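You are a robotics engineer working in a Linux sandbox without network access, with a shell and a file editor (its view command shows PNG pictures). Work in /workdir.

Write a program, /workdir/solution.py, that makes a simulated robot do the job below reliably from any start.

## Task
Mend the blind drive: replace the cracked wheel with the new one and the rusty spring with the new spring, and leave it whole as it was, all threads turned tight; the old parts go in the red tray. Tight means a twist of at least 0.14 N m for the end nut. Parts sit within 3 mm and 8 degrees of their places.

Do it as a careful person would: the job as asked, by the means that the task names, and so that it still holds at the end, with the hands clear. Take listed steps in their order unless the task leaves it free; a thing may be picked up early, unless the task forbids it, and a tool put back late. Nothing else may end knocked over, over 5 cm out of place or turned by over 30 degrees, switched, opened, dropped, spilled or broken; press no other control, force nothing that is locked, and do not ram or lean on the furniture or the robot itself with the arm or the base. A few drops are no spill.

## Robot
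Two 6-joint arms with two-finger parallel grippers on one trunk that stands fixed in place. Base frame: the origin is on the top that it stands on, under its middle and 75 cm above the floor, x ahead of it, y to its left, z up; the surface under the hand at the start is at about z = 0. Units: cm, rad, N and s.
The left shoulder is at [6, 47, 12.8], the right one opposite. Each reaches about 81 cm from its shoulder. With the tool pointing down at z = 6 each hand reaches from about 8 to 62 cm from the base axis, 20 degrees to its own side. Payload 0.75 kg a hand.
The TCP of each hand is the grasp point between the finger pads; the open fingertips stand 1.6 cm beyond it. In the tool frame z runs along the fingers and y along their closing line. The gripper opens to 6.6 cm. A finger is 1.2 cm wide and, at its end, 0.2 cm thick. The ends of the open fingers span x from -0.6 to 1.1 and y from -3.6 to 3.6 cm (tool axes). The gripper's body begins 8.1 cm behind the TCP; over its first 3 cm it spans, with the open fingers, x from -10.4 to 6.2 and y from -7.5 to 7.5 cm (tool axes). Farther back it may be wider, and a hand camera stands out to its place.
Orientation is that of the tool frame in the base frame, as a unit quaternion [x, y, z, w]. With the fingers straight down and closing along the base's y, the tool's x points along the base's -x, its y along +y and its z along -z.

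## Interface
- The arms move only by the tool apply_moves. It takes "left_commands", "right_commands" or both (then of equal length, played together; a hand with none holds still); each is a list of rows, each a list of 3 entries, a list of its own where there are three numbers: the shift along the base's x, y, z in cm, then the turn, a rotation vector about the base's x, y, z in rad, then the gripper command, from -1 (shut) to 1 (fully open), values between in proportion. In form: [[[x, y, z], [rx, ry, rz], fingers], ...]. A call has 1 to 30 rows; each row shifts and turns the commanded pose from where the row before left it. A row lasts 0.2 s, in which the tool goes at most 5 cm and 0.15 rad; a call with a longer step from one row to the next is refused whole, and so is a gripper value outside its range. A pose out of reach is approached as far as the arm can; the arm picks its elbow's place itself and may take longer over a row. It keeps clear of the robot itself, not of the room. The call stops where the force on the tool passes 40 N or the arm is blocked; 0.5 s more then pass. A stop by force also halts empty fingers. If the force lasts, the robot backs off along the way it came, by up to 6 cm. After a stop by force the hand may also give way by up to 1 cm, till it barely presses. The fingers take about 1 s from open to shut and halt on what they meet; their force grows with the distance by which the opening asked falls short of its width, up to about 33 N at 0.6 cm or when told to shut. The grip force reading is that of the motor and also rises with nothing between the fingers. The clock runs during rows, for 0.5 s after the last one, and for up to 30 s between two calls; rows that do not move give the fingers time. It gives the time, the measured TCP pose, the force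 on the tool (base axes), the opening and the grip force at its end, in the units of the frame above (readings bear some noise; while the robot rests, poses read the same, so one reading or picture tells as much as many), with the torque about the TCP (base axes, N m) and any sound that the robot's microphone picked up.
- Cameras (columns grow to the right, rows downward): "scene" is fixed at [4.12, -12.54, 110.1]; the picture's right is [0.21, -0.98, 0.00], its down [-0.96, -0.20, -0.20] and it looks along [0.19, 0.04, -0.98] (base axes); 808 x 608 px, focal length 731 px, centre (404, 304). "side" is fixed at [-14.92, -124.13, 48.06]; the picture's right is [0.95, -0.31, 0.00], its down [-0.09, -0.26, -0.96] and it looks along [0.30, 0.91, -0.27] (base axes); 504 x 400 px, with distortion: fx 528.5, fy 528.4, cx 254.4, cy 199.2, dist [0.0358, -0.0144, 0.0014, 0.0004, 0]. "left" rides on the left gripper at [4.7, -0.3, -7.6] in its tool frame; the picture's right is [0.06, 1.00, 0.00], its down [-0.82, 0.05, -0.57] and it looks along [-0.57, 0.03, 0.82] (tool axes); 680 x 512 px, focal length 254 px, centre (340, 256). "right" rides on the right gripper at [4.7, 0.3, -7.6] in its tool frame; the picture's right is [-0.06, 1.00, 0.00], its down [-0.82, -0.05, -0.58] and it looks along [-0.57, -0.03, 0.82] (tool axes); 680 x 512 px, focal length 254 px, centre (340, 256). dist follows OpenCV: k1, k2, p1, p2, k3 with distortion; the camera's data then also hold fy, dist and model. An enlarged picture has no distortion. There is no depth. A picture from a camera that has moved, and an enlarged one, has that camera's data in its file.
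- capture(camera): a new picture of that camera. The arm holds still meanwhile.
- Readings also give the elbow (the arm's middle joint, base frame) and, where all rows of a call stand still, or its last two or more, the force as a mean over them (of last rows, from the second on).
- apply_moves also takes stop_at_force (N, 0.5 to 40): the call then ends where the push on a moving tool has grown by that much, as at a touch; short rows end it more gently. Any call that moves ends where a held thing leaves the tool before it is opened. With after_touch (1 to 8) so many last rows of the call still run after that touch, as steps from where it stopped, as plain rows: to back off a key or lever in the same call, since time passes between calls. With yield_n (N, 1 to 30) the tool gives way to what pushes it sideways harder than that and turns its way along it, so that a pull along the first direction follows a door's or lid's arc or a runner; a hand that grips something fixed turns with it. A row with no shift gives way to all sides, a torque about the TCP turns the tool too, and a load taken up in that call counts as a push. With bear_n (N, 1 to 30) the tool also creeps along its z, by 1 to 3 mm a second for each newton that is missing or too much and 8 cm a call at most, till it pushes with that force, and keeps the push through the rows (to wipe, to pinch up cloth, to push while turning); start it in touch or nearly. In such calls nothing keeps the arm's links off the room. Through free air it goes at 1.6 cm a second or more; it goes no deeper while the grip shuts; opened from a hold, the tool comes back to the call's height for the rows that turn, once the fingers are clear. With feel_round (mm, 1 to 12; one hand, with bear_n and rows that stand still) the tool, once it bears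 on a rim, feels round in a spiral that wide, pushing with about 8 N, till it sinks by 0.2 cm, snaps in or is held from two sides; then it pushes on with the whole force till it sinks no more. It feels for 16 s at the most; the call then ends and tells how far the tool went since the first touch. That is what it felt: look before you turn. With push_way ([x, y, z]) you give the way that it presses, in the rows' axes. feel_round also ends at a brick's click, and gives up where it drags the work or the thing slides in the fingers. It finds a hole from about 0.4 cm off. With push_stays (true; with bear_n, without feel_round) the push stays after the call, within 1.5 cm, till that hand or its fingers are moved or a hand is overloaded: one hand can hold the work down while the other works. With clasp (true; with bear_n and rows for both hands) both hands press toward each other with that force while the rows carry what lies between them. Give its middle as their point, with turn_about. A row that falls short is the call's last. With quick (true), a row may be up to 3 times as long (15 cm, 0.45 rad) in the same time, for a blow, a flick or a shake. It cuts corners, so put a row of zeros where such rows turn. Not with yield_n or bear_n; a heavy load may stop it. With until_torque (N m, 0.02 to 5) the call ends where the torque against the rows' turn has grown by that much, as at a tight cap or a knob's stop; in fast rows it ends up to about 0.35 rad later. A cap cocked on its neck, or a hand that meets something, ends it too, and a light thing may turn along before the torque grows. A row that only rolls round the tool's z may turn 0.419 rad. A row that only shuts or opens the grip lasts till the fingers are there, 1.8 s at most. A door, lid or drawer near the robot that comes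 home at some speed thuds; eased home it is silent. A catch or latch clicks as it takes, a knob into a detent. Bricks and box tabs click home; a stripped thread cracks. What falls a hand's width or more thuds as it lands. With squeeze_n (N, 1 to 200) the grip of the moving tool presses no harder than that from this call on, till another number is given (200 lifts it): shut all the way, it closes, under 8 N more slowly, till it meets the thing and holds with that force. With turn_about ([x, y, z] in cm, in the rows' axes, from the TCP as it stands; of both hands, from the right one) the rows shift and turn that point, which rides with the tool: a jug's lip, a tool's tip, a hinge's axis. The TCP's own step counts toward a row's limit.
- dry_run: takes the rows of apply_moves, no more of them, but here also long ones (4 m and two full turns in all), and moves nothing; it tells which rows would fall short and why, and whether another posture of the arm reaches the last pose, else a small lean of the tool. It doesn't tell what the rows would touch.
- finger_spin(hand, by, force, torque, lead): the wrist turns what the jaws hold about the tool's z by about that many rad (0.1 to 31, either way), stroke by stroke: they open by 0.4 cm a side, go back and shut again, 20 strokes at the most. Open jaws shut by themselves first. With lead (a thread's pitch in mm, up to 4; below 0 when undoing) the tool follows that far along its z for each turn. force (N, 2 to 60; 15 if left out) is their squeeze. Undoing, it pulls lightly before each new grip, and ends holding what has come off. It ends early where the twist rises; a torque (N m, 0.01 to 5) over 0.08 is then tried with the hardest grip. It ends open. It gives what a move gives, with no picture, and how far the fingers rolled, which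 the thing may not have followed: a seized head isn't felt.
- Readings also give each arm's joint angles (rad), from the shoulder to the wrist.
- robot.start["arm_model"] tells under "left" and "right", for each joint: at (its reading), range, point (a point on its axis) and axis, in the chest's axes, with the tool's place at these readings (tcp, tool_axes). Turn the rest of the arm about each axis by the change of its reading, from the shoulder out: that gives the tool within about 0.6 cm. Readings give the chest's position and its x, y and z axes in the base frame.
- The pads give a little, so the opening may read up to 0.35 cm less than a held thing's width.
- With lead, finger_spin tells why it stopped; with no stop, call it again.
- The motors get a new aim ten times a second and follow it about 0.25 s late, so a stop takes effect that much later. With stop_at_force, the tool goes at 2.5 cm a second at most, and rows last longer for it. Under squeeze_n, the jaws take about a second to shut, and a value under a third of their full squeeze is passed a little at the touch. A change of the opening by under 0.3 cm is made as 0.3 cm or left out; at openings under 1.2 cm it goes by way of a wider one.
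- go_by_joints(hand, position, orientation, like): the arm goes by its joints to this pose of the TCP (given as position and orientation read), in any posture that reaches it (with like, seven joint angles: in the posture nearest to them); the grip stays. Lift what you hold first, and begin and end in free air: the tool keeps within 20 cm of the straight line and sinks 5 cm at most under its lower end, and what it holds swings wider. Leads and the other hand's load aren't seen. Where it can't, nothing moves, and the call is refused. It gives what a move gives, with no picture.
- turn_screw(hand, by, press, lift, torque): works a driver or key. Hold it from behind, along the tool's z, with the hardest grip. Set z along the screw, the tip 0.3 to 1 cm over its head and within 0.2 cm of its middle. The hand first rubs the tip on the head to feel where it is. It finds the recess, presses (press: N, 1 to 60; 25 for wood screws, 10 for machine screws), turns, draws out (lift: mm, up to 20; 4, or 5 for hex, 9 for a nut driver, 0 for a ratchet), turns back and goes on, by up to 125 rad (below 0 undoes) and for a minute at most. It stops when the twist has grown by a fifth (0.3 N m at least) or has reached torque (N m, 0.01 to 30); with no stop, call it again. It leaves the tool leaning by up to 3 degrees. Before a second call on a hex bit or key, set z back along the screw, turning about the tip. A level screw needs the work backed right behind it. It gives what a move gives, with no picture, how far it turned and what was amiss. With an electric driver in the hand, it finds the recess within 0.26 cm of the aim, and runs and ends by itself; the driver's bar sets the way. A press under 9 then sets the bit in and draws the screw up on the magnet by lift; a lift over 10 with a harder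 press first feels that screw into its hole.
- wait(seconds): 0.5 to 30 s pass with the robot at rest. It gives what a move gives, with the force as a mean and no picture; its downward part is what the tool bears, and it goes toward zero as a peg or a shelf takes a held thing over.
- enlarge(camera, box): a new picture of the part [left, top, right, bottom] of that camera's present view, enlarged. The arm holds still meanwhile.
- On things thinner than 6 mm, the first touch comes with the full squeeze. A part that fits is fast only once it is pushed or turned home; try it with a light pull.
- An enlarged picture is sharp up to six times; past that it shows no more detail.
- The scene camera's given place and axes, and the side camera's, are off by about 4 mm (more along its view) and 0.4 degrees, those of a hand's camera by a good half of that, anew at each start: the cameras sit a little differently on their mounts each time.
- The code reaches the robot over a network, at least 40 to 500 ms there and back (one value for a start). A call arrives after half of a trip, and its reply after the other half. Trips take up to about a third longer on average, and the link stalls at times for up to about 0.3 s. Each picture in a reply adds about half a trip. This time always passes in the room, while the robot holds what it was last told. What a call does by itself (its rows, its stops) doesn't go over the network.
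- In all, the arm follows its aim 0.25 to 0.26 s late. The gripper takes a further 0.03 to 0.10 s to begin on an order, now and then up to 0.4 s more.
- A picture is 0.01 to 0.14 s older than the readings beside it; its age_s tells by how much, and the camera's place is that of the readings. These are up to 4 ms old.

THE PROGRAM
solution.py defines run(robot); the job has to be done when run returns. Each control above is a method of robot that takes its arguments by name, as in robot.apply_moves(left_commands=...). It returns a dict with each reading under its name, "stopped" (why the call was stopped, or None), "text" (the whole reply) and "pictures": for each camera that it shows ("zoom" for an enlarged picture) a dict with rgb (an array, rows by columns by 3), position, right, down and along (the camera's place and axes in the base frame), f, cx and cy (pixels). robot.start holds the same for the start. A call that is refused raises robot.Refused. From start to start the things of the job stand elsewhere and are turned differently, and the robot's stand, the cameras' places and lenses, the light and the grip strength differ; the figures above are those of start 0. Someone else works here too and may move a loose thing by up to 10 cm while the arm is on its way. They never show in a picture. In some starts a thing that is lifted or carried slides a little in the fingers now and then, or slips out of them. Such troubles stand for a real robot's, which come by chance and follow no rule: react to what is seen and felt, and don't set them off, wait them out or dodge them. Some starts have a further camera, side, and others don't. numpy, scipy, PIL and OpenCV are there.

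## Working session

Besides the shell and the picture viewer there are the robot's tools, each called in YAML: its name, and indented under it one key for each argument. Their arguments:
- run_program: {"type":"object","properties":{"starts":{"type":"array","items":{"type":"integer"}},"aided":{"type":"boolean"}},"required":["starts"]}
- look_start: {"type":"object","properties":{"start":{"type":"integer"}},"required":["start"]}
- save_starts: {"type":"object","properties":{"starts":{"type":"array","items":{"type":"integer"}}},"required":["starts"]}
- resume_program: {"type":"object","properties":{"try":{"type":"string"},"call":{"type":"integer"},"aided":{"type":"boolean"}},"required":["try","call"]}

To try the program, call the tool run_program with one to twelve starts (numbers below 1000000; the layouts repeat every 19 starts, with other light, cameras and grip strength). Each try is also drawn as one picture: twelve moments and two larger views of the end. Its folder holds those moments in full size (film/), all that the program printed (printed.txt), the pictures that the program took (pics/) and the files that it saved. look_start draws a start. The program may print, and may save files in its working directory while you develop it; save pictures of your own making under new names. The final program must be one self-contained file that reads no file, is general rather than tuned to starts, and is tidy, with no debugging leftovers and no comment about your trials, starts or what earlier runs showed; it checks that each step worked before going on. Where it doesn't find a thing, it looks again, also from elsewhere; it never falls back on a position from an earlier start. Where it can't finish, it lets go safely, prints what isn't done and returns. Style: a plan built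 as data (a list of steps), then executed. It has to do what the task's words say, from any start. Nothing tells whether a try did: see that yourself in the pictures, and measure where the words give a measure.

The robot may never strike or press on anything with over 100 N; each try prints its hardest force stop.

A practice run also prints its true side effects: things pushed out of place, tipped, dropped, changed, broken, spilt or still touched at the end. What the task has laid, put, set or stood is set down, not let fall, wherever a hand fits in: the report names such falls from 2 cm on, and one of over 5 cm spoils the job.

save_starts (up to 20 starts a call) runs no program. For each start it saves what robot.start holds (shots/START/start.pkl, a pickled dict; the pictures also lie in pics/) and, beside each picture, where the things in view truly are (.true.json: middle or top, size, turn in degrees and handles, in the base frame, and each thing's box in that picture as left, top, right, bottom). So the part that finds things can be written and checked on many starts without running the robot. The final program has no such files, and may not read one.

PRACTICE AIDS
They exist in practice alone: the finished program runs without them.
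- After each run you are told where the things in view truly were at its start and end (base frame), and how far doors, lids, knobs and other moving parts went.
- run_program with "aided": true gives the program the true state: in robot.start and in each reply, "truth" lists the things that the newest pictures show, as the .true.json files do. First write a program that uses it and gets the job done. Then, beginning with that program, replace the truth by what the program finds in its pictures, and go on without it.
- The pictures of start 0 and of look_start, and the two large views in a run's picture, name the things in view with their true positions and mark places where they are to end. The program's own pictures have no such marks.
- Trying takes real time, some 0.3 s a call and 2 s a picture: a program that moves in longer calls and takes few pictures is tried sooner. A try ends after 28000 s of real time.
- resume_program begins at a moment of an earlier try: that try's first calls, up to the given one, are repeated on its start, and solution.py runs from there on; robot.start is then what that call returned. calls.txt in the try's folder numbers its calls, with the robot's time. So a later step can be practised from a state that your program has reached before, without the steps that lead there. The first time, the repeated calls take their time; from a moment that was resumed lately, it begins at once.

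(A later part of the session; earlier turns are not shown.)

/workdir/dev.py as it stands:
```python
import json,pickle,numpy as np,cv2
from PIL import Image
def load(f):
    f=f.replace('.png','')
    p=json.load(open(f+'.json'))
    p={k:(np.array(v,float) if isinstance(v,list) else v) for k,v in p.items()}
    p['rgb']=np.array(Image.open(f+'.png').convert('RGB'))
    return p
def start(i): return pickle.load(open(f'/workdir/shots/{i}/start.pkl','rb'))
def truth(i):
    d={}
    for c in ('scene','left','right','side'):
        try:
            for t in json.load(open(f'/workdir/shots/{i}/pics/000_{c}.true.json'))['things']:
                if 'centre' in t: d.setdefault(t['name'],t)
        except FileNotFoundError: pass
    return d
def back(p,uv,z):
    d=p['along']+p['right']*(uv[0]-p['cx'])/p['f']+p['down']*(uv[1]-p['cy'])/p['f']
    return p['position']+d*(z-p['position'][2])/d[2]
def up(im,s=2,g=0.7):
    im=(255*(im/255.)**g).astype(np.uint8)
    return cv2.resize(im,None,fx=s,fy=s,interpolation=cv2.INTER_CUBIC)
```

View /workdir/tmp/a.png

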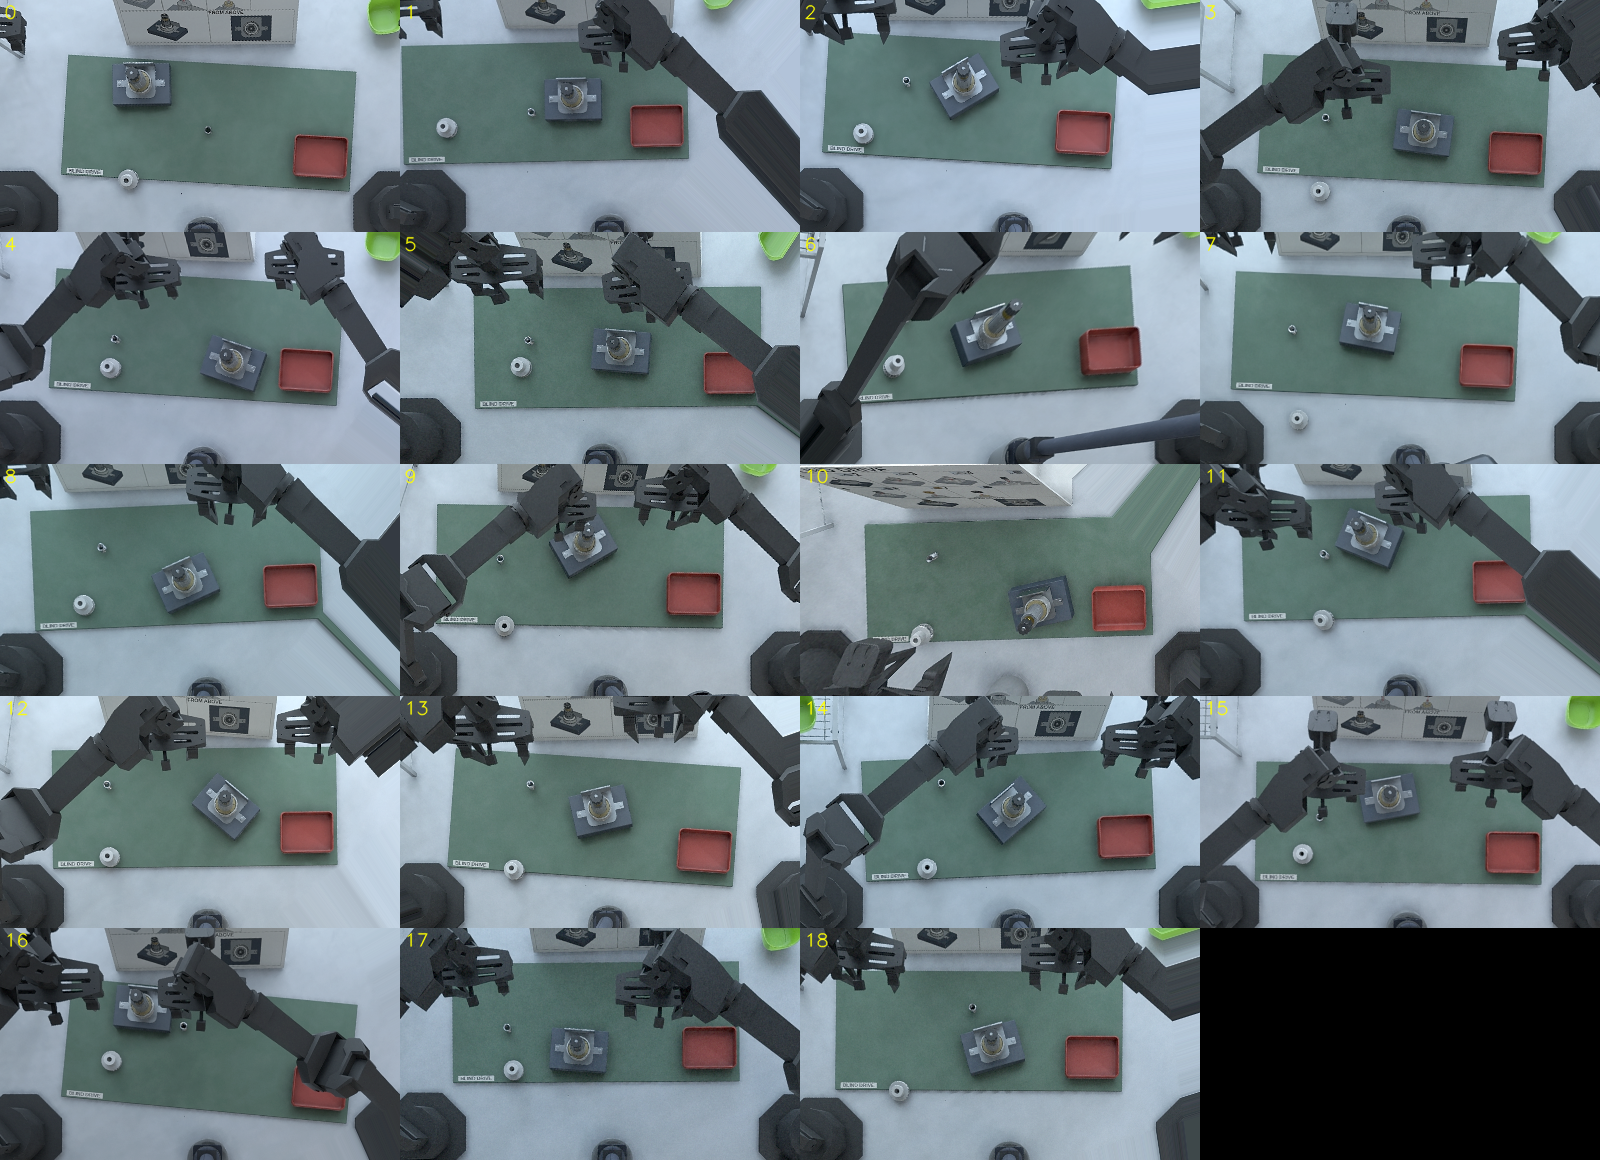

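```bash
cd /workdir && ls && wc -l src/*.py *.py && cat src/a_geo.py src/b_vis.py
```

```text
arm.py
blk.py
build.py
dev.py
devkit.py
ex1.py
ex2.py
ex3.py
ex4.py
fake0.py
kin.py
lib.py
mont.py
old
pics
runs
shots
solution.py
src
start0
tmp
vis.py
  117 src/a_geo.py
  181 src/b_vis.py
   66 src/c_block.py
  182 src/e_arm.py
   75 arm.py
   48 blk.py
    5 build.py
   23 dev.py
   25 devkit.py
   29 ex1.py
   40 ex2.py
   43 ex3.py
   40 ex4.py
   41 fake0.py
   29 kin.py
   28 lib.py
   13 mont.py
  621 solution.py
  101 vis.py
 1707 total
"""Mend the blind drive: strip the pin, bin the old wheel and spring, rebuild it with the new ones.

Lengths are in cm and angles in rad. Poses are 4 x 4 matrices. The origin of a part is the
middle of its underside; that of the block is where the pin's axis meets the mat.
"""
from dataclasses import dataclass

import cv2
import numpy as np
from numpy.linalg import inv, norm
from scipy.spatial.transform import Rotation


# ---------------------------------------------------------------- geometry

def rot(vector):
    return Rotation.from_rotvec(vector).as_matrix()


def rotvec(matrix):
    return Rotation.from_matrix(matrix).as_rotvec()


def pose(turn=np.eye(3), place=(0, 0, 0)):
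    result = np.eye(4)
    result[:3, :3], result[:3, 3] = turn, place
    return result


def shift(x=0.0, y=0.0, z=0.0):
    return pose(place=(x, y, z))


def spin(angle):
    return pose(rot([0, 0, angle]))


def apply(frame, points):
    return np.asarray(points, float) @ frame[:3, :3].T + frame[:3, 3]


def unit(vectors):
    return vectors / (norm(vectors, axis=-1, keepdims=True) + 1e-12)


def gap(to, start):
    """Shift and turn, in the common axes, that lead from one pose to another."""
    return np.r_[to[:3, 3] - start[:3, 3], rotvec(to[:3, :3] @ start[:3, :3].T)]


def nudged(frame, step):
    """The frame after a shift and turn in its own axes."""
    return frame @ pose(rot(step[3:]), step[:3])


def step_between(start, to):
    change = inv(start) @ to
    return np.r_[change[:3, 3], rotvec(change[:3, :3])]


def between(start, to, share):
    step = gap(to, start) * share
    return pose(rot(step[3:]) @ start[:3, :3], start[:3, 3] + step[:3])


def pointing_down(place, yaw):
    """Tool pose with the fingers down; at yaw 0 the hand camera is on the robot's side."""
    return pose(rot([0, 0, yaw]) @ rot([0, np.pi, 0]), place)


def yaw_of(hand):
    return np.arctan2(-hand[0, 1], hand[1, 1])


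def kalman(state, cover, slope, surprise, noise):
    gain = cover @ slope.T @ inv(slope @ cover @ slope.T + noise)
    cover = cover - gain @ slope @ cover
    return state + gain @ surprise, (cover + cover.T) / 2


class Chain:
    """Kinematics of one arm."""
    JOINTS = [0, 1, 3, 4, 5, 6]

    def __init__(self, start, side):
        model = start['arm_model'][side]
        chest = pose(np.array(start['chest axes']).T, start['chest position'])
        self.rest = np.array(model['at'])[self.JOINTS]
        self.range = np.array(model['range'])[self.JOINTS]
        self.points = apply(chest, model['point'])[self.JOINTS]
        self.axes = unit(np.array(model['axis'])[self.JOINTS] @ chest[:3, :3].T)
        tool_axes = Rotation.from_matrix(np.array(model['tool_axes']).T).as_matrix()
        self.tool = chest @ pose(tool_axes, model['tcp'])

    def forward(self, joints):
        """The tool's pose and its Jacobian."""
        frame, axes, points = np.eye(4), [], []
        turns = rot(self.axes * (joints - self.rest)[:, None])
        for axis, point, turn in zip(self.axes, self.points, turns):
            axes.append(frame[:3, :3] @ axis)
            points.append(apply(frame, point))
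            frame = frame @ pose(turn, point - turn @ point)
        frame = frame @ self.tool
        return frame, np.hstack([np.cross(axes, frame[:3, 3] - np.array(points)), axes]).T

    def place(self, joints):
        return self.forward(joints)[0]

    def solve(self, goal, joints):
        for _ in range(40):
            frame, jacobian = self.forward(joints)
            miss = gap(goal, frame)
            if abs(miss).max() < 1e-5:
                break
            step = np.linalg.lstsq(jacobian, miss, rcond=None)[0]
            joints = joints + step * min(1, 0.3 / abs(step).max())
        return joints
# ---------------------------------------------------------------- fitting outlines to pictures
# An outline is a function of the eye's place that gives the visible edge points of a thing,
# one a row: the point and the edge's direction, in the thing's own frame.

def line(start, end, step=0.25, trim=0.15):
    start, end = np.array(start, float), np.array(end, float)
    length = norm(end - start)
    shares = np.linspace(trim / length, 1 - trim / length, max(int(length / step), 2))[:, None]
    return np.hstack([start + shares * (end - start), 0 * shares + (end - start) / length])


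def arc(radius, z, middle=(0, 0), start=0.0, sweep=2 * np.pi, count=48):
    angle = start + (np.arange(count) + 0.5) / count * sweep
    cos, sin = np.cos(angle), np.sin(angle)
    return np.stack([middle[0] + radius * cos, middle[1] + radius * sin, z + 0 * cos, -sin, cos, 0 * cos], 1)


def flanks(eye, radius, low, high):
    """The two lines along which a cylinder stands out against the ground."""
    away = np.hypot(*eye[:2])
    if away < 1.15 * radius:
        return np.zeros((0, 6))
    angles = np.arctan2(eye[1], eye[0]) + np.arccos(radius / away) * np.array([-1, 1])
    feet = radius * np.stack([np.cos(angles), np.sin(angles)], 1)
    return np.vstack([line((*foot, low), (*foot, high), 0.15, 0.1) for foot in feet])


def behind_box(eye, points, low, high):
    ray = points - eye + 1e-9
    a, b = (np.array(low) - eye) / ray, (np.array(high) - eye) / ray
    return np.maximum(np.minimum(a, b).max(1), 0) < np.minimum(np.maximum(a, b).min(1), 1)


def behind_tube(eye, points, radius, low, high, bore=0.0):
    ray = points - eye + 1e-9
    square, along = (ray[:, :2] ** 2).sum(1), ray[:, :2] @ eye[:2]

    def crossings(r):
        half = np.sqrt(np.maximum(along ** 2 - square * (eye[:2] @ eye[:2] - r * r), 0))
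        return (-along - half) / square, (-along + half) / square

    a, b = (low + 0.02 - eye[2]) / ray[:, 2], (high - 0.02 - eye[2]) / ray[:, 2]
    enter, leave = crossings(radius - 0.02)
    enter = np.maximum(np.maximum(enter, np.minimum(a, b)), 0)
    leave = np.minimum(np.minimum(leave, np.maximum(a, b)), 1)
    hidden = enter < leave
    if bore:
        bore_enter, bore_leave = crossings(bore + 0.02)
        hidden &= (bore_enter > enter) | (bore_leave < leave)
    return hidden


def colour_dot(a, b):
    """Product of two colour gradients that counts a change of hue more than one of brightness."""
    return (a * b).mean(-1) + 3 * ((a * b).mean(-1) - a.mean(-1) * b.mean(-1))


@dataclass
class Fit:
    pose: np.ndarray                # of the thing, in the camera's frame
    support: float = 0.0            # share of the outline that lies on edges
    count: int = 0
    weight: np.ndarray = None       # information on the pose, in the thing's axes


class Picture:
    def __init__(self, rgb, focal, centre, told, blind=()):
        self.rgb, self.focal, self.centre, self.told = rgb, focal, np.array(centre, float), told
        self.size = np.array(rgb.shape[1::-1])
        self.tone = cv2.GaussianBlur(np.sqrt(rgb.astype(np.float32) + 4) * 16, (0, 0), 0.7)
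        self.blind, self.open = blind, np.ones(rgb.shape[:2], np.uint8)
        for body in blind:
            cv2.fillConvexPoly(self.open, cv2.convexHull(self.project(body).astype(np.int32)), 0)

    @classmethod
    def of(cls, shot, blind=()):
        axes = Rotation.from_matrix(np.array([shot['right'], shot['down'], shot['along']]).T).as_matrix()
        centre = (shot['cx'] - 0.5, shot['cy'] - 0.5)
        return cls(shot['rgb'], float(shot['f']), centre, pose(axes, shot['position']), blind)

    def shrunk(self, factor):
        if factor < 1.2:
            return self
        rgb = cv2.resize(self.rgb, None, fx=1 / factor, fy=1 / factor, interpolation=cv2.INTER_AREA)
        return Picture(rgb, self.focal / factor, (self.centre + 0.5) / factor - 0.5, self.told, self.blind)

    def project(self, points):
        return self.centre + self.focal * points[..., :2] / np.maximum(points[..., 2:], 0.1)

    def sample(self, image, pixels):
        grid = pixels.astype(np.float32).reshape(len(pixels), -1, 2)
        values = cv2.remap(image, grid[..., 0], grid[..., 1], cv2.INTER_LINEAR, borderMode=cv2.BORDER_REPLICATE)
        return values.reshape(pixels.shape[:-1] + image.shape[2:])

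    def shows(self, pixels):
        inside = ((pixels > 3) & (pixels < self.size - 4)).all(-1)
        return inside & (self.sample(self.open, pixels) > 0)

    def trace(self, outline, frame):
        """Points of an outline that are in view, with their pixels and the edge normals there."""
        edges = outline(inv(frame)[:3, 3])
        points = apply(frame, edges[:, :3])
        pixels = self.project(points)
        along = unit(self.project(points + 1e-3 * edges[:, 3:] @ frame[:3, :3].T) - pixels)
        seen = self.shows(pixels) if len(edges) else np.zeros(0, bool)
        return edges[seen, :3], pixels[seen], along[seen, ::-1] * [-1, 1]

    def edges_across(self, pixels, normals, reach):
        """Offsets and strengths of the edges met along each normal."""
        steps, sideways = np.arange(-reach - 2, reach + 3.0), np.arange(-2, 3.0)
        grid = (pixels[:, None, None] + steps[:, None, None] * normals[:, None, None]
                + sideways[:, None] * (normals[:, ::-1] * [1, -1])[:, None, None])
        profile = self.sample(self.tone, grid).mean(2)
        slope = (profile[:, 2:] - profile[:, :-2]) / 2
        strength = np.sqrt(np.maximum(colour_dot(slope, slope), 0))
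        before, here, after = strength[:, :-2], strength[:, 1:-1], strength[:, 2:]
        peak = (here > before) & (here >= after) & (here > 1.2)
        offset = steps[2:-2] + 0.5 * (before - after) / np.minimum(before - 2 * here + after, -1e-6)
        return offset * peak, here * peak

    def fit(self, outline, guess, reaches, spread):
        """Pull an outline onto the edges, searching less far (in pixels) in each round."""
        frame, prior = guess, np.diag(1 / np.array(spread, float) ** 2)
        for reach in reaches:
            points, pixels, normals = self.trace(outline, frame)
            if len(points) < 12:
                return Fit(frame)
            offsets, strengths = self.edges_across(pixels, normals, reach + 1)
            seen = apply(frame, points)
            pull = np.c_[normals, -(normals * seen[:, :2]).sum(1) / seen[:, 2]] * self.focal / seen[:, 2:]
            pull = pull @ frame[:3, :3]
            slope = np.hstack([pull, np.cross(points, pull)])
            rows, step = np.arange(len(points)), np.zeros(6)
            for sigma in np.maximum(reach * np.array([0.7, 0.6, 0.5, 0.4, 0.35, 0.3]), 0.8):
                near = np.exp(-0.5 * ((offsets - (slope @ step)[:, None]) / sigma) ** 2)
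                best = (np.sqrt(np.minimum(strengths, 25)) * near).argmax(1)
                offset, strength = offsets[rows, best], strengths[rows, best]
                miss = offset - slope @ step
                trust = strength / (strength + 3) / (1 + (miss / (0.6 * sigma)) ** 2) / max(sigma, 1) ** 2 / 2
                weight = slope.T @ (slope * trust[:, None]) + prior
                step = np.linalg.solve(weight, slope.T @ (trust * offset) + prior @ step_between(frame, guess))
            frame = nudged(frame, step)
        good = (strength > 1.5) & (abs(offset - slope @ step) < 1.0)
        return Fit(frame, good.mean(), good.sum(), weight)

    def edge_field(self, blur):
        """Edge direction at each pixel as a doubled-angle vector, so that the contrast's sign drops out."""
        gx, gy = (cv2.Sobel(self.tone, cv2.CV_32F, *order) / 8 for order in ((1, 0), (0, 1)))
        xx, yy, xy = colour_dot(gx, gx), colour_dot(gy, gy), colour_dot(gx, gy)
        return cv2.GaussianBlur(np.dstack([xx - yy, 2 * xy]) * (self.open / (xx + yy + 9))[..., None], (0, 0), blur)

    def slide(self, outline, guesses, reach):
        """Slide each guess over the picture by up to reach pixels; the best matches come first."""
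        field, reach, matches = self.edge_field(1.2), int(reach) + 1, []
        for frame in guesses:
            points, pixels, normals = self.trace(outline, frame)
            if len(points) < 12:
                continue
            corner = np.floor(pixels.min(0)).astype(int)
            cells = np.round(pixels - corner).astype(int)
            stencil = np.zeros((*(cells.max(0)[::-1] + 1), 2), np.float32)
            doubled = np.c_[normals[:, 0] ** 2 - normals[:, 1] ** 2, 2 * normals.prod(1)]
            np.add.at(stencil, (cells[:, 1], cells[:, 0]), doubled)
            window = cv2.warpAffine(field, np.float32([[1, 0, reach - corner[0]], [0, 1, reach - corner[1]]]),
                                    (stencil.shape[1] + 2 * reach, stencil.shape[0] + 2 * reach))
            scores = cv2.matchTemplate(window, stencil, cv2.TM_CCORR) / len(points)
            row, column = np.unravel_index(scores.argmax(), scores.shape)
            depth = apply(frame, points)[:, 2].mean() / self.focal
            matches.append((scores.max(), shift((column - reach) * depth, (row - reach) * depth) @ frame))
        return [frame for _, frame in sorted(matches, key=lambda match: -match[0])]

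    def lock(self, outline, guess, reach, spread, detail, turns=(0,), scales=(1,)):
        """Find an outline within reach cm of a guess: coarsely at detail pixels a cm, then finely."""
        distance = norm(guess[:3, 3])
        small = self.shrunk(self.focal / distance / detail)
        guesses = [shift(*guess[:3, 3] * (scale - 1)) @ guess @ spin(turn) for turn in turns for scale in scales]
        starts = small.slide(outline, guesses, reach * small.focal / distance)[:4]
        fits = [small.fit(outline, start, (6, 4, 3, 2), spread) for start in starts]
        if not fits:
            return Fit(guess)
        return self.fit(outline, max(fits, key=lambda fit: fit.count).pose, (5, 4, 3, 2), spread)
```

```bash
cd /workdir && cat src/c_block.py src/e_arm.py && cat devkit.py lib.py build.py
```

```text
# ---------------------------------------------------------------- shapes

MAT = 0.6                           # thickness of the mat
PIN_TOP = 10.28
FINGER_END = 1.63                   # how far the fingertips stand beyond the TCP
FULL_OPENING = 6.6


def plate_edges():
    """Edges of the steel bracket on the block and of the chain guard."""
    edges = [line((-2.2, -3.594, 2.46), (2.2, -3.594, 2.46), 0.2), arc(2.844, 3.914), arc(2.5, 3.914)]
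    edges += [line((-3.6, y, 4.458), (3.6, y, 4.458)) for y in (4.125, 4.389)]
    for side in (-1, 1):
        x = 3.587 * side
        edges += [line((x, -2.2, 2.46), (x, -0.9, 2.46), 0.15), line((x, 0.9, 2.46), (x, 4.1, 2.46), 0.2),
                  line((x, 4.125, 2.6), (x, 4.125, 4.5), 0.2),
                  arc(1.444, 2.46, (2.143 * side, -2.15), (side - 3) * np.pi / 4, np.pi / 2, 10),
                  line((5.776 * side, -0.8, 2.428), (5.776 * side, 0.8, 2.428), 0.12)]
        edges += [line((3.7 * side, y, 2.428), (5.72 * side, y, 2.428), 0.15) for y in (-0.795, 0.795)]
    return np.vstack(edges + [arc(0.304, PIN_TOP, count=20)])


def block_outline(tubes):
    """Outline of the block, less what the tubes (radius, low, high) on its pin hide."""
    fixed, half, height, rounding = plate_edges(), (7.0, 5.0), 2.19, 0.254

    def outline(eye):
        edges = [fixed]
        for axis in (0, 1):
            for side in (-1, 1):
                outside = side * eye[axis] > half[axis]
                middle = np.array([half[axis] - rounding, rounding if outside else height - rounding])
                out, z = middle + rounding * unit(np.array([side * eye[axis], eye[2]]) - middle)[::-1] * [1, -1]
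                ends = [(side * out, end, z) if axis == 0 else (end, side * out, z)
                        for end in (0.4 - half[1 - axis], half[1 - axis] - 0.4)]
                edges.append(line(*ends, 0.4))
        edges = np.vstack(edges)
        points = edges[:, :3]
        hidden = behind_box(eye, points, (-3.57, 4.2, 2.2), (3.57, 4.35, 4.37))
        for tube in [(2.75, 2.5, 3.9, 2.65), (0.55, 2.5, 8.7), *tubes]:
            hidden |= behind_tube(eye, points, *tube)
        return edges[~hidden]

    return outline


BLOCK_CORNERS = np.array([(x, y, z) for x in (-7, 7) for y in (-5, 5) for z in (0, 2.2)]
                         + [(x, y, PIN_TOP) for x in (-1.5, 1.5) for y in (-1.5, 1.5)])

# Sharp edges of the open finger on the tool's +y side, and the corners of its whole body.
FINGER_EDGES = [((0.83, 3.3, 1.628), (-0.116, 3.3, 1.632), 0.08), ((-0.116, 3.3, 1.632), (-1.204, 3.295, -4.8), 0.25),
                ((0.458, 3.308, -0.521), (-0.557, 3.312, -5.76), 0.25),
                ((0.458, 3.308, -0.521), (1.599, 3.298, -4.69), 0.25),
                ((0.934, 3.598, 1.3), (2.356, 4.793, -4.2), 0.25)]
FINGER_BODY = np.array([(0.95, 3.25, 1.72), (-0.2, 3.25, 1.72), (0.95, 3.65, 1.72), (-1.3, 3.25, -4.8),
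                        (2.5, 3.25, -4.2), (2.5, 5.0, -4.2), (-1.3, 7.0, -4.8), (2.5, 7.0, -4.8)])


def finger_outline(_eye):
    return np.vstack([line(np.multiply(start, mirror), np.multiply(end, mirror), step)
                      for mirror in ((1, 1, 1), (1, -1, 1)) for start, end, step in FINGER_EDGES])


def finger_bodies(opening):
    body = FINGER_BODY - [0, (FULL_OPENING - opening) / 2, 0]
    return [body, body * [1, -1, 1]]
# ---------------------------------------------------------------- one arm

ROLL_LIMIT = 2.95


class Trouble(Exception):
    """A step did not work out."""


class Arm:
    """Moves a hand to true poses in spite of soft, sticking joints and offset readings.

    Each joint rests below its aim by a sag and follows it only outside a band of friction.
    Both are learnt on the way, and every aim is set ahead by them.
    """

    def __init__(self, robot, side):
        self.robot, self.side = robot, side
        self.chain = Chain(robot.start, side)
        self.offsets = np.zeros(6)                  # true joint angles less the read ones
        self.sag = np.array([0, -17, -8, 0, -2, 0]) * 1e-3
        self.band = np.array([6, 10.5, 8, 2, 2, 5]) * 1e-3
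        self.play_cover = np.diag(np.array([1, 5, 4, 2, 3, 2, 1.5, 2.5, 2, 1, 1, 2]) * 1e-3) ** 2
        self.grip = 1.0
        self.note(robot.start)
        self.aim = None                             # commanded joint angles, once they are known
        picture = Picture.of(robot.start['pictures'][side])
        self.lens = picture.focal, picture.centre + 0.5, picture.size
        self.told_mount = told = inv(picture.told) @ self.chain.tool
        fingers = picture.lock(finger_outline, told, 0.8, (0.5, 0.5, 0.5, 0.004, 0.004, 0.004), 30,
                               scales=(0.95, 1, 1.05))
        self.mount = fingers.pose if fingers.support > 0.6 else told     # the tool, seen from the camera

    def note(self, reply):
        reading = {key[len(self.side) + 1:]: value for key, value in reply.items() if key.startswith(self.side + '_')}
        read = pose(Rotation.from_quat(reading['orientation']).as_matrix(), reading['position'])
        self.joints = self.chain.solve(read, np.array(reading['joint angles'])[Chain.JOINTS])
        self.opening = reading['opening']
        self.twist = read[:3, 2] @ reading['wrist_torque']
        return reply

    @property
    def hand(self):
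        return self.chain.place(self.joints + self.offsets)

    @property
    def camera(self):
        return self.hand @ inv(self.mount)

    def joints_for(self, goal, near):
        """Read joint angles that truly give the goal, the wrist's roll kept within its range."""
        change = goal[:3, :3].T @ self.chain.place(near + self.offsets)[:3, :3]
        unroll = np.arctan2(change[1, 0] - change[0, 1], change[0, 0] + change[1, 1])
        joints = self.chain.solve(goal @ spin(unroll), near + self.offsets) - self.offsets
        joints[5] = np.clip((joints[5] + unroll + np.pi) % (2 * np.pi) - np.pi, -ROLL_LIMIT, ROLL_LIMIT)
        return joints

    def take_charge(self, rise=0.0):
        """Give the arm an absolute aim, from which all rows can then be reckoned."""
        goal = shift(z=rise) @ self.chain.place(self.joints + self.sag)
        self.note(self.robot.go_by_joints(hand=self.side, position=goal[:3, 3].tolist(),
                                          orientation=Rotation.from_matrix(goal[:3, :3]).as_quat().tolist()))
        self.aim = self.chain.solve(goal, self.joints)

    def send(self, aims, grips=None, **options):
        """Command a row for each set of joint angles."""
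        rows, last = [], self.chain.place(self.aim)
        for aim, grip in zip(aims, grips or [self.grip] * len(aims)):
            way = self.chain.forward(aim)[1] @ (aim - self.aim)
            only_rolls = norm((aim - self.aim)[:5]) < 1e-9
            count = int(max(norm(way[:3]) / 4.5, norm(way[3:]) / (0.41 if only_rolls else 0.145))) + 1
            for joints in np.linspace(self.aim, aim, count + 1)[1:]:
                frame = self.chain.place(joints)
                step, last = np.round(gap(frame, last), 6).tolist(), frame
                rows.append([step[:3], step[3:], float(grip)])
            self.aim, self.grip = aim, grip
        for first in range(0, len(rows), 30):
            reply = self.note(self.robot.apply_moves(**{self.side + '_commands': rows[first:first + 30]}, **options))
            if reply['stopped']:
                self.aim = self.joints + self.sag
                raise Trouble(f"the {self.side} arm was stopped: {reply['stopped']}")

    def move(self, *goals, pace=3.0, free=True):
        """Go through the goals in straight lines, by about pace cm a row. Not free: in touch with something."""
        start = joints = self.joints
        push = np.clip(self.aim - joints - self.sag, -self.band, self.band)
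        run, aims = np.zeros(6), []
        for goal in goals:
            first, last = joints, self.joints_for(goal, joints)
            ends = [self.chain.place(np.r_[(end + self.offsets)[:5], 0]) for end in (first, last)]
            way = gap(*ends)
            count = int(1.3 * max(norm(way[:3]) / pace, norm(way[3:]) / 0.11, abs(last - first)[5] / 0.11)) + 1
            for share in np.arange(1, count + 1) / count:
                share -= 0.05 * np.sin(2 * np.pi * share)
                ahead = self.chain.solve(between(*ends, share), np.r_[(joints + self.offsets)[:5], 0]) - self.offsets
                ahead[5] = first[5] + (last - first)[5] * share
                step, joints = ahead - joints, ahead
                run = np.where(run * step > 0, run + step, step)
                push = np.clip(push + 10 * step, -self.band, self.band)
                aims.append(joints + self.sag + push)
        self.send(aims + aims[-1:])
        if free:
            self.learn_play(start, push, run)

    def learn_play(self, start, push, run):
        travel = norm((self.joints - start)[1:3])
        self.play_cover += np.diag(np.r_[np.array([0, 1, 1, 0, 0.3, 0]) * 0.015 * travel + 0.0007, [0.0003] * 6]) ** 2
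        way, lag = np.sign(push), self.aim - self.joints
        surprise = lag - self.sag - way * self.band
        went = (abs(run) > 0.01) | ((self.joints - start) * way > 0.0015) | (surprise * way > 0)
        slid = went & (abs(push) >= self.band)
        if slid.any():
            spread = inv(self.chain.forward(self.joints)[1]) * [0.02, 0.02, 0.02, 0.003, 0.003, 0.003]
            noise = (spread @ spread.T + 0.0007 ** 2 * np.eye(6))[slid][:, slid]
            play, self.play_cover = kalman(np.r_[self.sag, self.band], self.play_cover,
                                           np.hstack([np.eye(6), np.diag(way)])[slid], surprise[slid], noise)
            self.sag, self.band = play[:6], np.clip(play[6:], 0.0005, 0.03)
        self.sag = np.clip(self.sag, lag - self.band - 0.003, lag + self.band + 0.003)

    def set_fingers(self, opening, **options):
        """Open to so many cm; 0 shuts."""
        self.send([self.aim] * 2, [min(2 * opening / FULL_OPENING - 1, 1)] * 2, **options)

    def look(self, points=None, margin=10):
        """A picture from the hand's camera, enlarged to just show the points if any are given."""
        if points is None:
            shot = self.robot.capture(camera=self.side)['pictures'][self.side]
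        else:
            box = enlarged_box(apply(inv(self.camera), points), *self.lens, margin)
            shot = self.robot.enlarge(camera=self.side, box=box)['pictures']['zoom']
        picture = Picture.of(shot, [apply(self.mount, body) for body in finger_bodies(self.opening)])
        self.joints = self.chain.solve(picture.told @ self.told_mount, self.joints)
        return picture


def enlarged_box(points, focal, centre, size, margin):
    pixels = centre + focal * points[:, :2] / np.maximum(points[:, 2:], 1)
    low, high = np.clip(pixels.min(0) - margin, 0, size), np.clip(pixels.max(0) + margin, 0, size)
    half = np.maximum((high - low) / 2, size / 12)
    middle = np.clip((low + high) / 2, half, size - half)
    return [int(value) for value in np.r_[middle - half, middle + half]]


class Calibration:
    """Keeps the block's pose, the joint offsets and the camera mounts in step with all views of the block."""

    def __init__(self, arms, block):
        self.arms, self.block = arms, block
        offsets, mount = np.radians([1.5, 1.5, 1.5, 4, 4, 3]), [0.04, 0.04, 0.05, 0.005, 0.005, 0.005]
        self.cover = np.diag(np.r_[1, 1, 0.05, np.tile(np.r_[offsets, mount], len(arms))] ** 2)
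        self.last_joints = {arm.side: arm.joints for arm in arms}

    def doubt_block(self, distance, angle):
        self.cover[:3, :3] += np.diag([distance, distance, angle]) ** 2

    def update(self, arm, fit):
        first = 3 + 12 * self.arms.index(arm)
        own = np.r_[0:3, first:first + 12]
        travel = norm((arm.joints - self.last_joints[arm.side])[:5])
        self.last_joints[arm.side] = arm.joints
        self.cover[own[3:9], own[3:9]] += (0.0005 + 0.008 * travel) ** 2

        def varied(change):
            block = shift(*change[:2]) @ self.block @ spin(change[2])
            return block, arm.offsets + change[3:9], nudged(arm.mount, change[9:])

        def miss(change):
            block, offsets, mount = varied(change)
            return step_between(mount @ inv(arm.chain.place(arm.joints + offsets)) @ block, fit.pose)

        noise = 4 * inv(fit.weight) + np.diag([0.01, 0.01, 0.02, 0.001, 0.001, 0.001]) ** 2
        change = np.zeros(len(self.cover))
        for _ in range(3):
            left, slope = miss(change[own]), np.zeros((6, len(change)))
            slope[:, own] = np.array([left - miss(change[own] + 1e-4 * axis) for axis in np.eye(15)]).T / 1e-4
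            change, cover = kalman(0 * change, self.cover, slope, left + slope @ change, noise)
        self.cover = cover
        self.block, arm.offsets, arm.mount = varied(change[own])
        for index, other in enumerate(self.arms):
            if other is not arm:
                other.offsets = other.offsets + change[3 + 12 * index:][:6]
                other.mount = nudged(other.mount, change[3 + 12 * index:][6:12])
import pickle,os
np.set_printoptions(suppress=True,linewidth=200,precision=2)
class Recorder:
    def __init__(s,robot,first=0):
        s.robot,s.start,s.Refused,s.n,s.log=robot,robot.start,robot.Refused,first,[]
    def __getattr__(s,name):
        if name.startswith('__') or name=='robot': raise AttributeError(name)
        def call(**k):
            r=getattr(s.robot,name)(**k); s.n+=1
            s.log.append((s.n,name,k,{a:b for a,b in r.items() if a!='pictures'})); pickle.dump(s.log,open('log.pkl','wb'))
            return r
        return call
    def __reduce__(s): return (dict,())
VIEWS=[0]
def keep(tag,arm,pic,**more):
    VIEWS[0]+=1
    pickle.dump(dict(tag=tag,rgb=pic.rgb,focal=pic.focal,centre=pic.centre,told=pic.told,blind=pic.blind,camera=arm and arm.camera,hand=arm and arm.hand,opening=arm and arm.opening,**more),open('v%03d.pkl'%VIEWS[0],'wb'))
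class _P(pickle.Pickler):
    def reducer_override(s,o):
        if isinstance(o,type) and globals().get(o.__name__) is o and o.__module__ not in('builtins','numpy') and not o.__module__.startswith('scipy'): return (eval,('CLASSES[%r]'%o.__name__,))
        return NotImplemented
def save(robot,**k):
    _P(open('s%d.pkl'%robot.n,'wb')).dump(k)
def restore(path):
    import builtins; builtins.CLASSES=globals(); return pickle.load(open(path,'rb'))
import glob,pickle,json,sys
for _f in sorted(glob.glob('/workdir/src/[a-y]_*.py')): exec(compile(open(_f).read(),_f,'exec'),globals())
from dev import start,truth,load,up
from PIL import Image
np.set_printoptions(suppress=True,linewidth=200,precision=3)
def draw(pic,outline,T,sc=1,g=0.7,col=(0,255,0),im=None):
    if im is None:
        im=(255*(pic.rgb/255.)**g).astype(np.uint8); im[...,2]=np.where(pic.open>0,im[...,2],np.minimum(im[...,2].astype(int)+50,255)); im=cv2.resize(im,None,fx=sc,fy=sc,interpolation=cv2.INTER_CUBIC)
    if outline is None: return im
    _,px,n=pic.trace(outline,T)
    if len(px)==0: return im
    o,s=pic.edges_across(px,n,2); ok=((abs(o)<1)&(s>1.5)).any(1)
    for u,k in zip(px,ok): cv2.circle(im,tuple(np.round(((u+.5)*sc-.5)*8).astype(int)),8,col if k else (255,0,0),-1,cv2.LINE_AA,3)
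    return im
def sheet(ims,cols,out='/workdir/tmp/a.png',labels=None,scale=1):
    h=max(i.shape[0] for i in ims); w=max(i.shape[1] for i in ims); W=np.zeros((h*((len(ims)+cols-1)//cols),w*cols,3),np.uint8)
    for k,i in enumerate(ims):
        i=np.ascontiguousarray(i)
        if labels: cv2.putText(i,str(labels[k]),(4,18),0,.6,(255,255,0),1,cv2.LINE_AA)
        W[h*(k//cols):h*(k//cols)+i.shape[0],w*(k%cols):w*(k%cols)+i.shape[1]]=i
    if scale!=1: W=cv2.resize(W,None,fx=scale,fy=scale,interpolation=cv2.INTER_AREA)
    Image.fromarray(W).save(out)
def views(run):
    out=[]
    for f in sorted(glob.glob(f'/workdir/runs/{run}/v*.pkl')):
        d=pickle.load(open(f,'rb')); d['pic']=Picture(d['rgb'],d['focal'],d['centre'],d['told'],d['blind']); d['file']=f[-7:-4]; out.append(d)
    return out
def g7(im): return (255*(im/255.)**.7).astype(np.uint8)
import sys,glob
fs=sys.argv[1:] or sorted(glob.glob('/workdir/src/[a-y]_*.py'))
src='\n\n'.join(open(f).read().rstrip('\n')+'\n' for f in fs)
open('/workdir/solution.py','w').write(src)
compile(src,'solution.py','exec')
```

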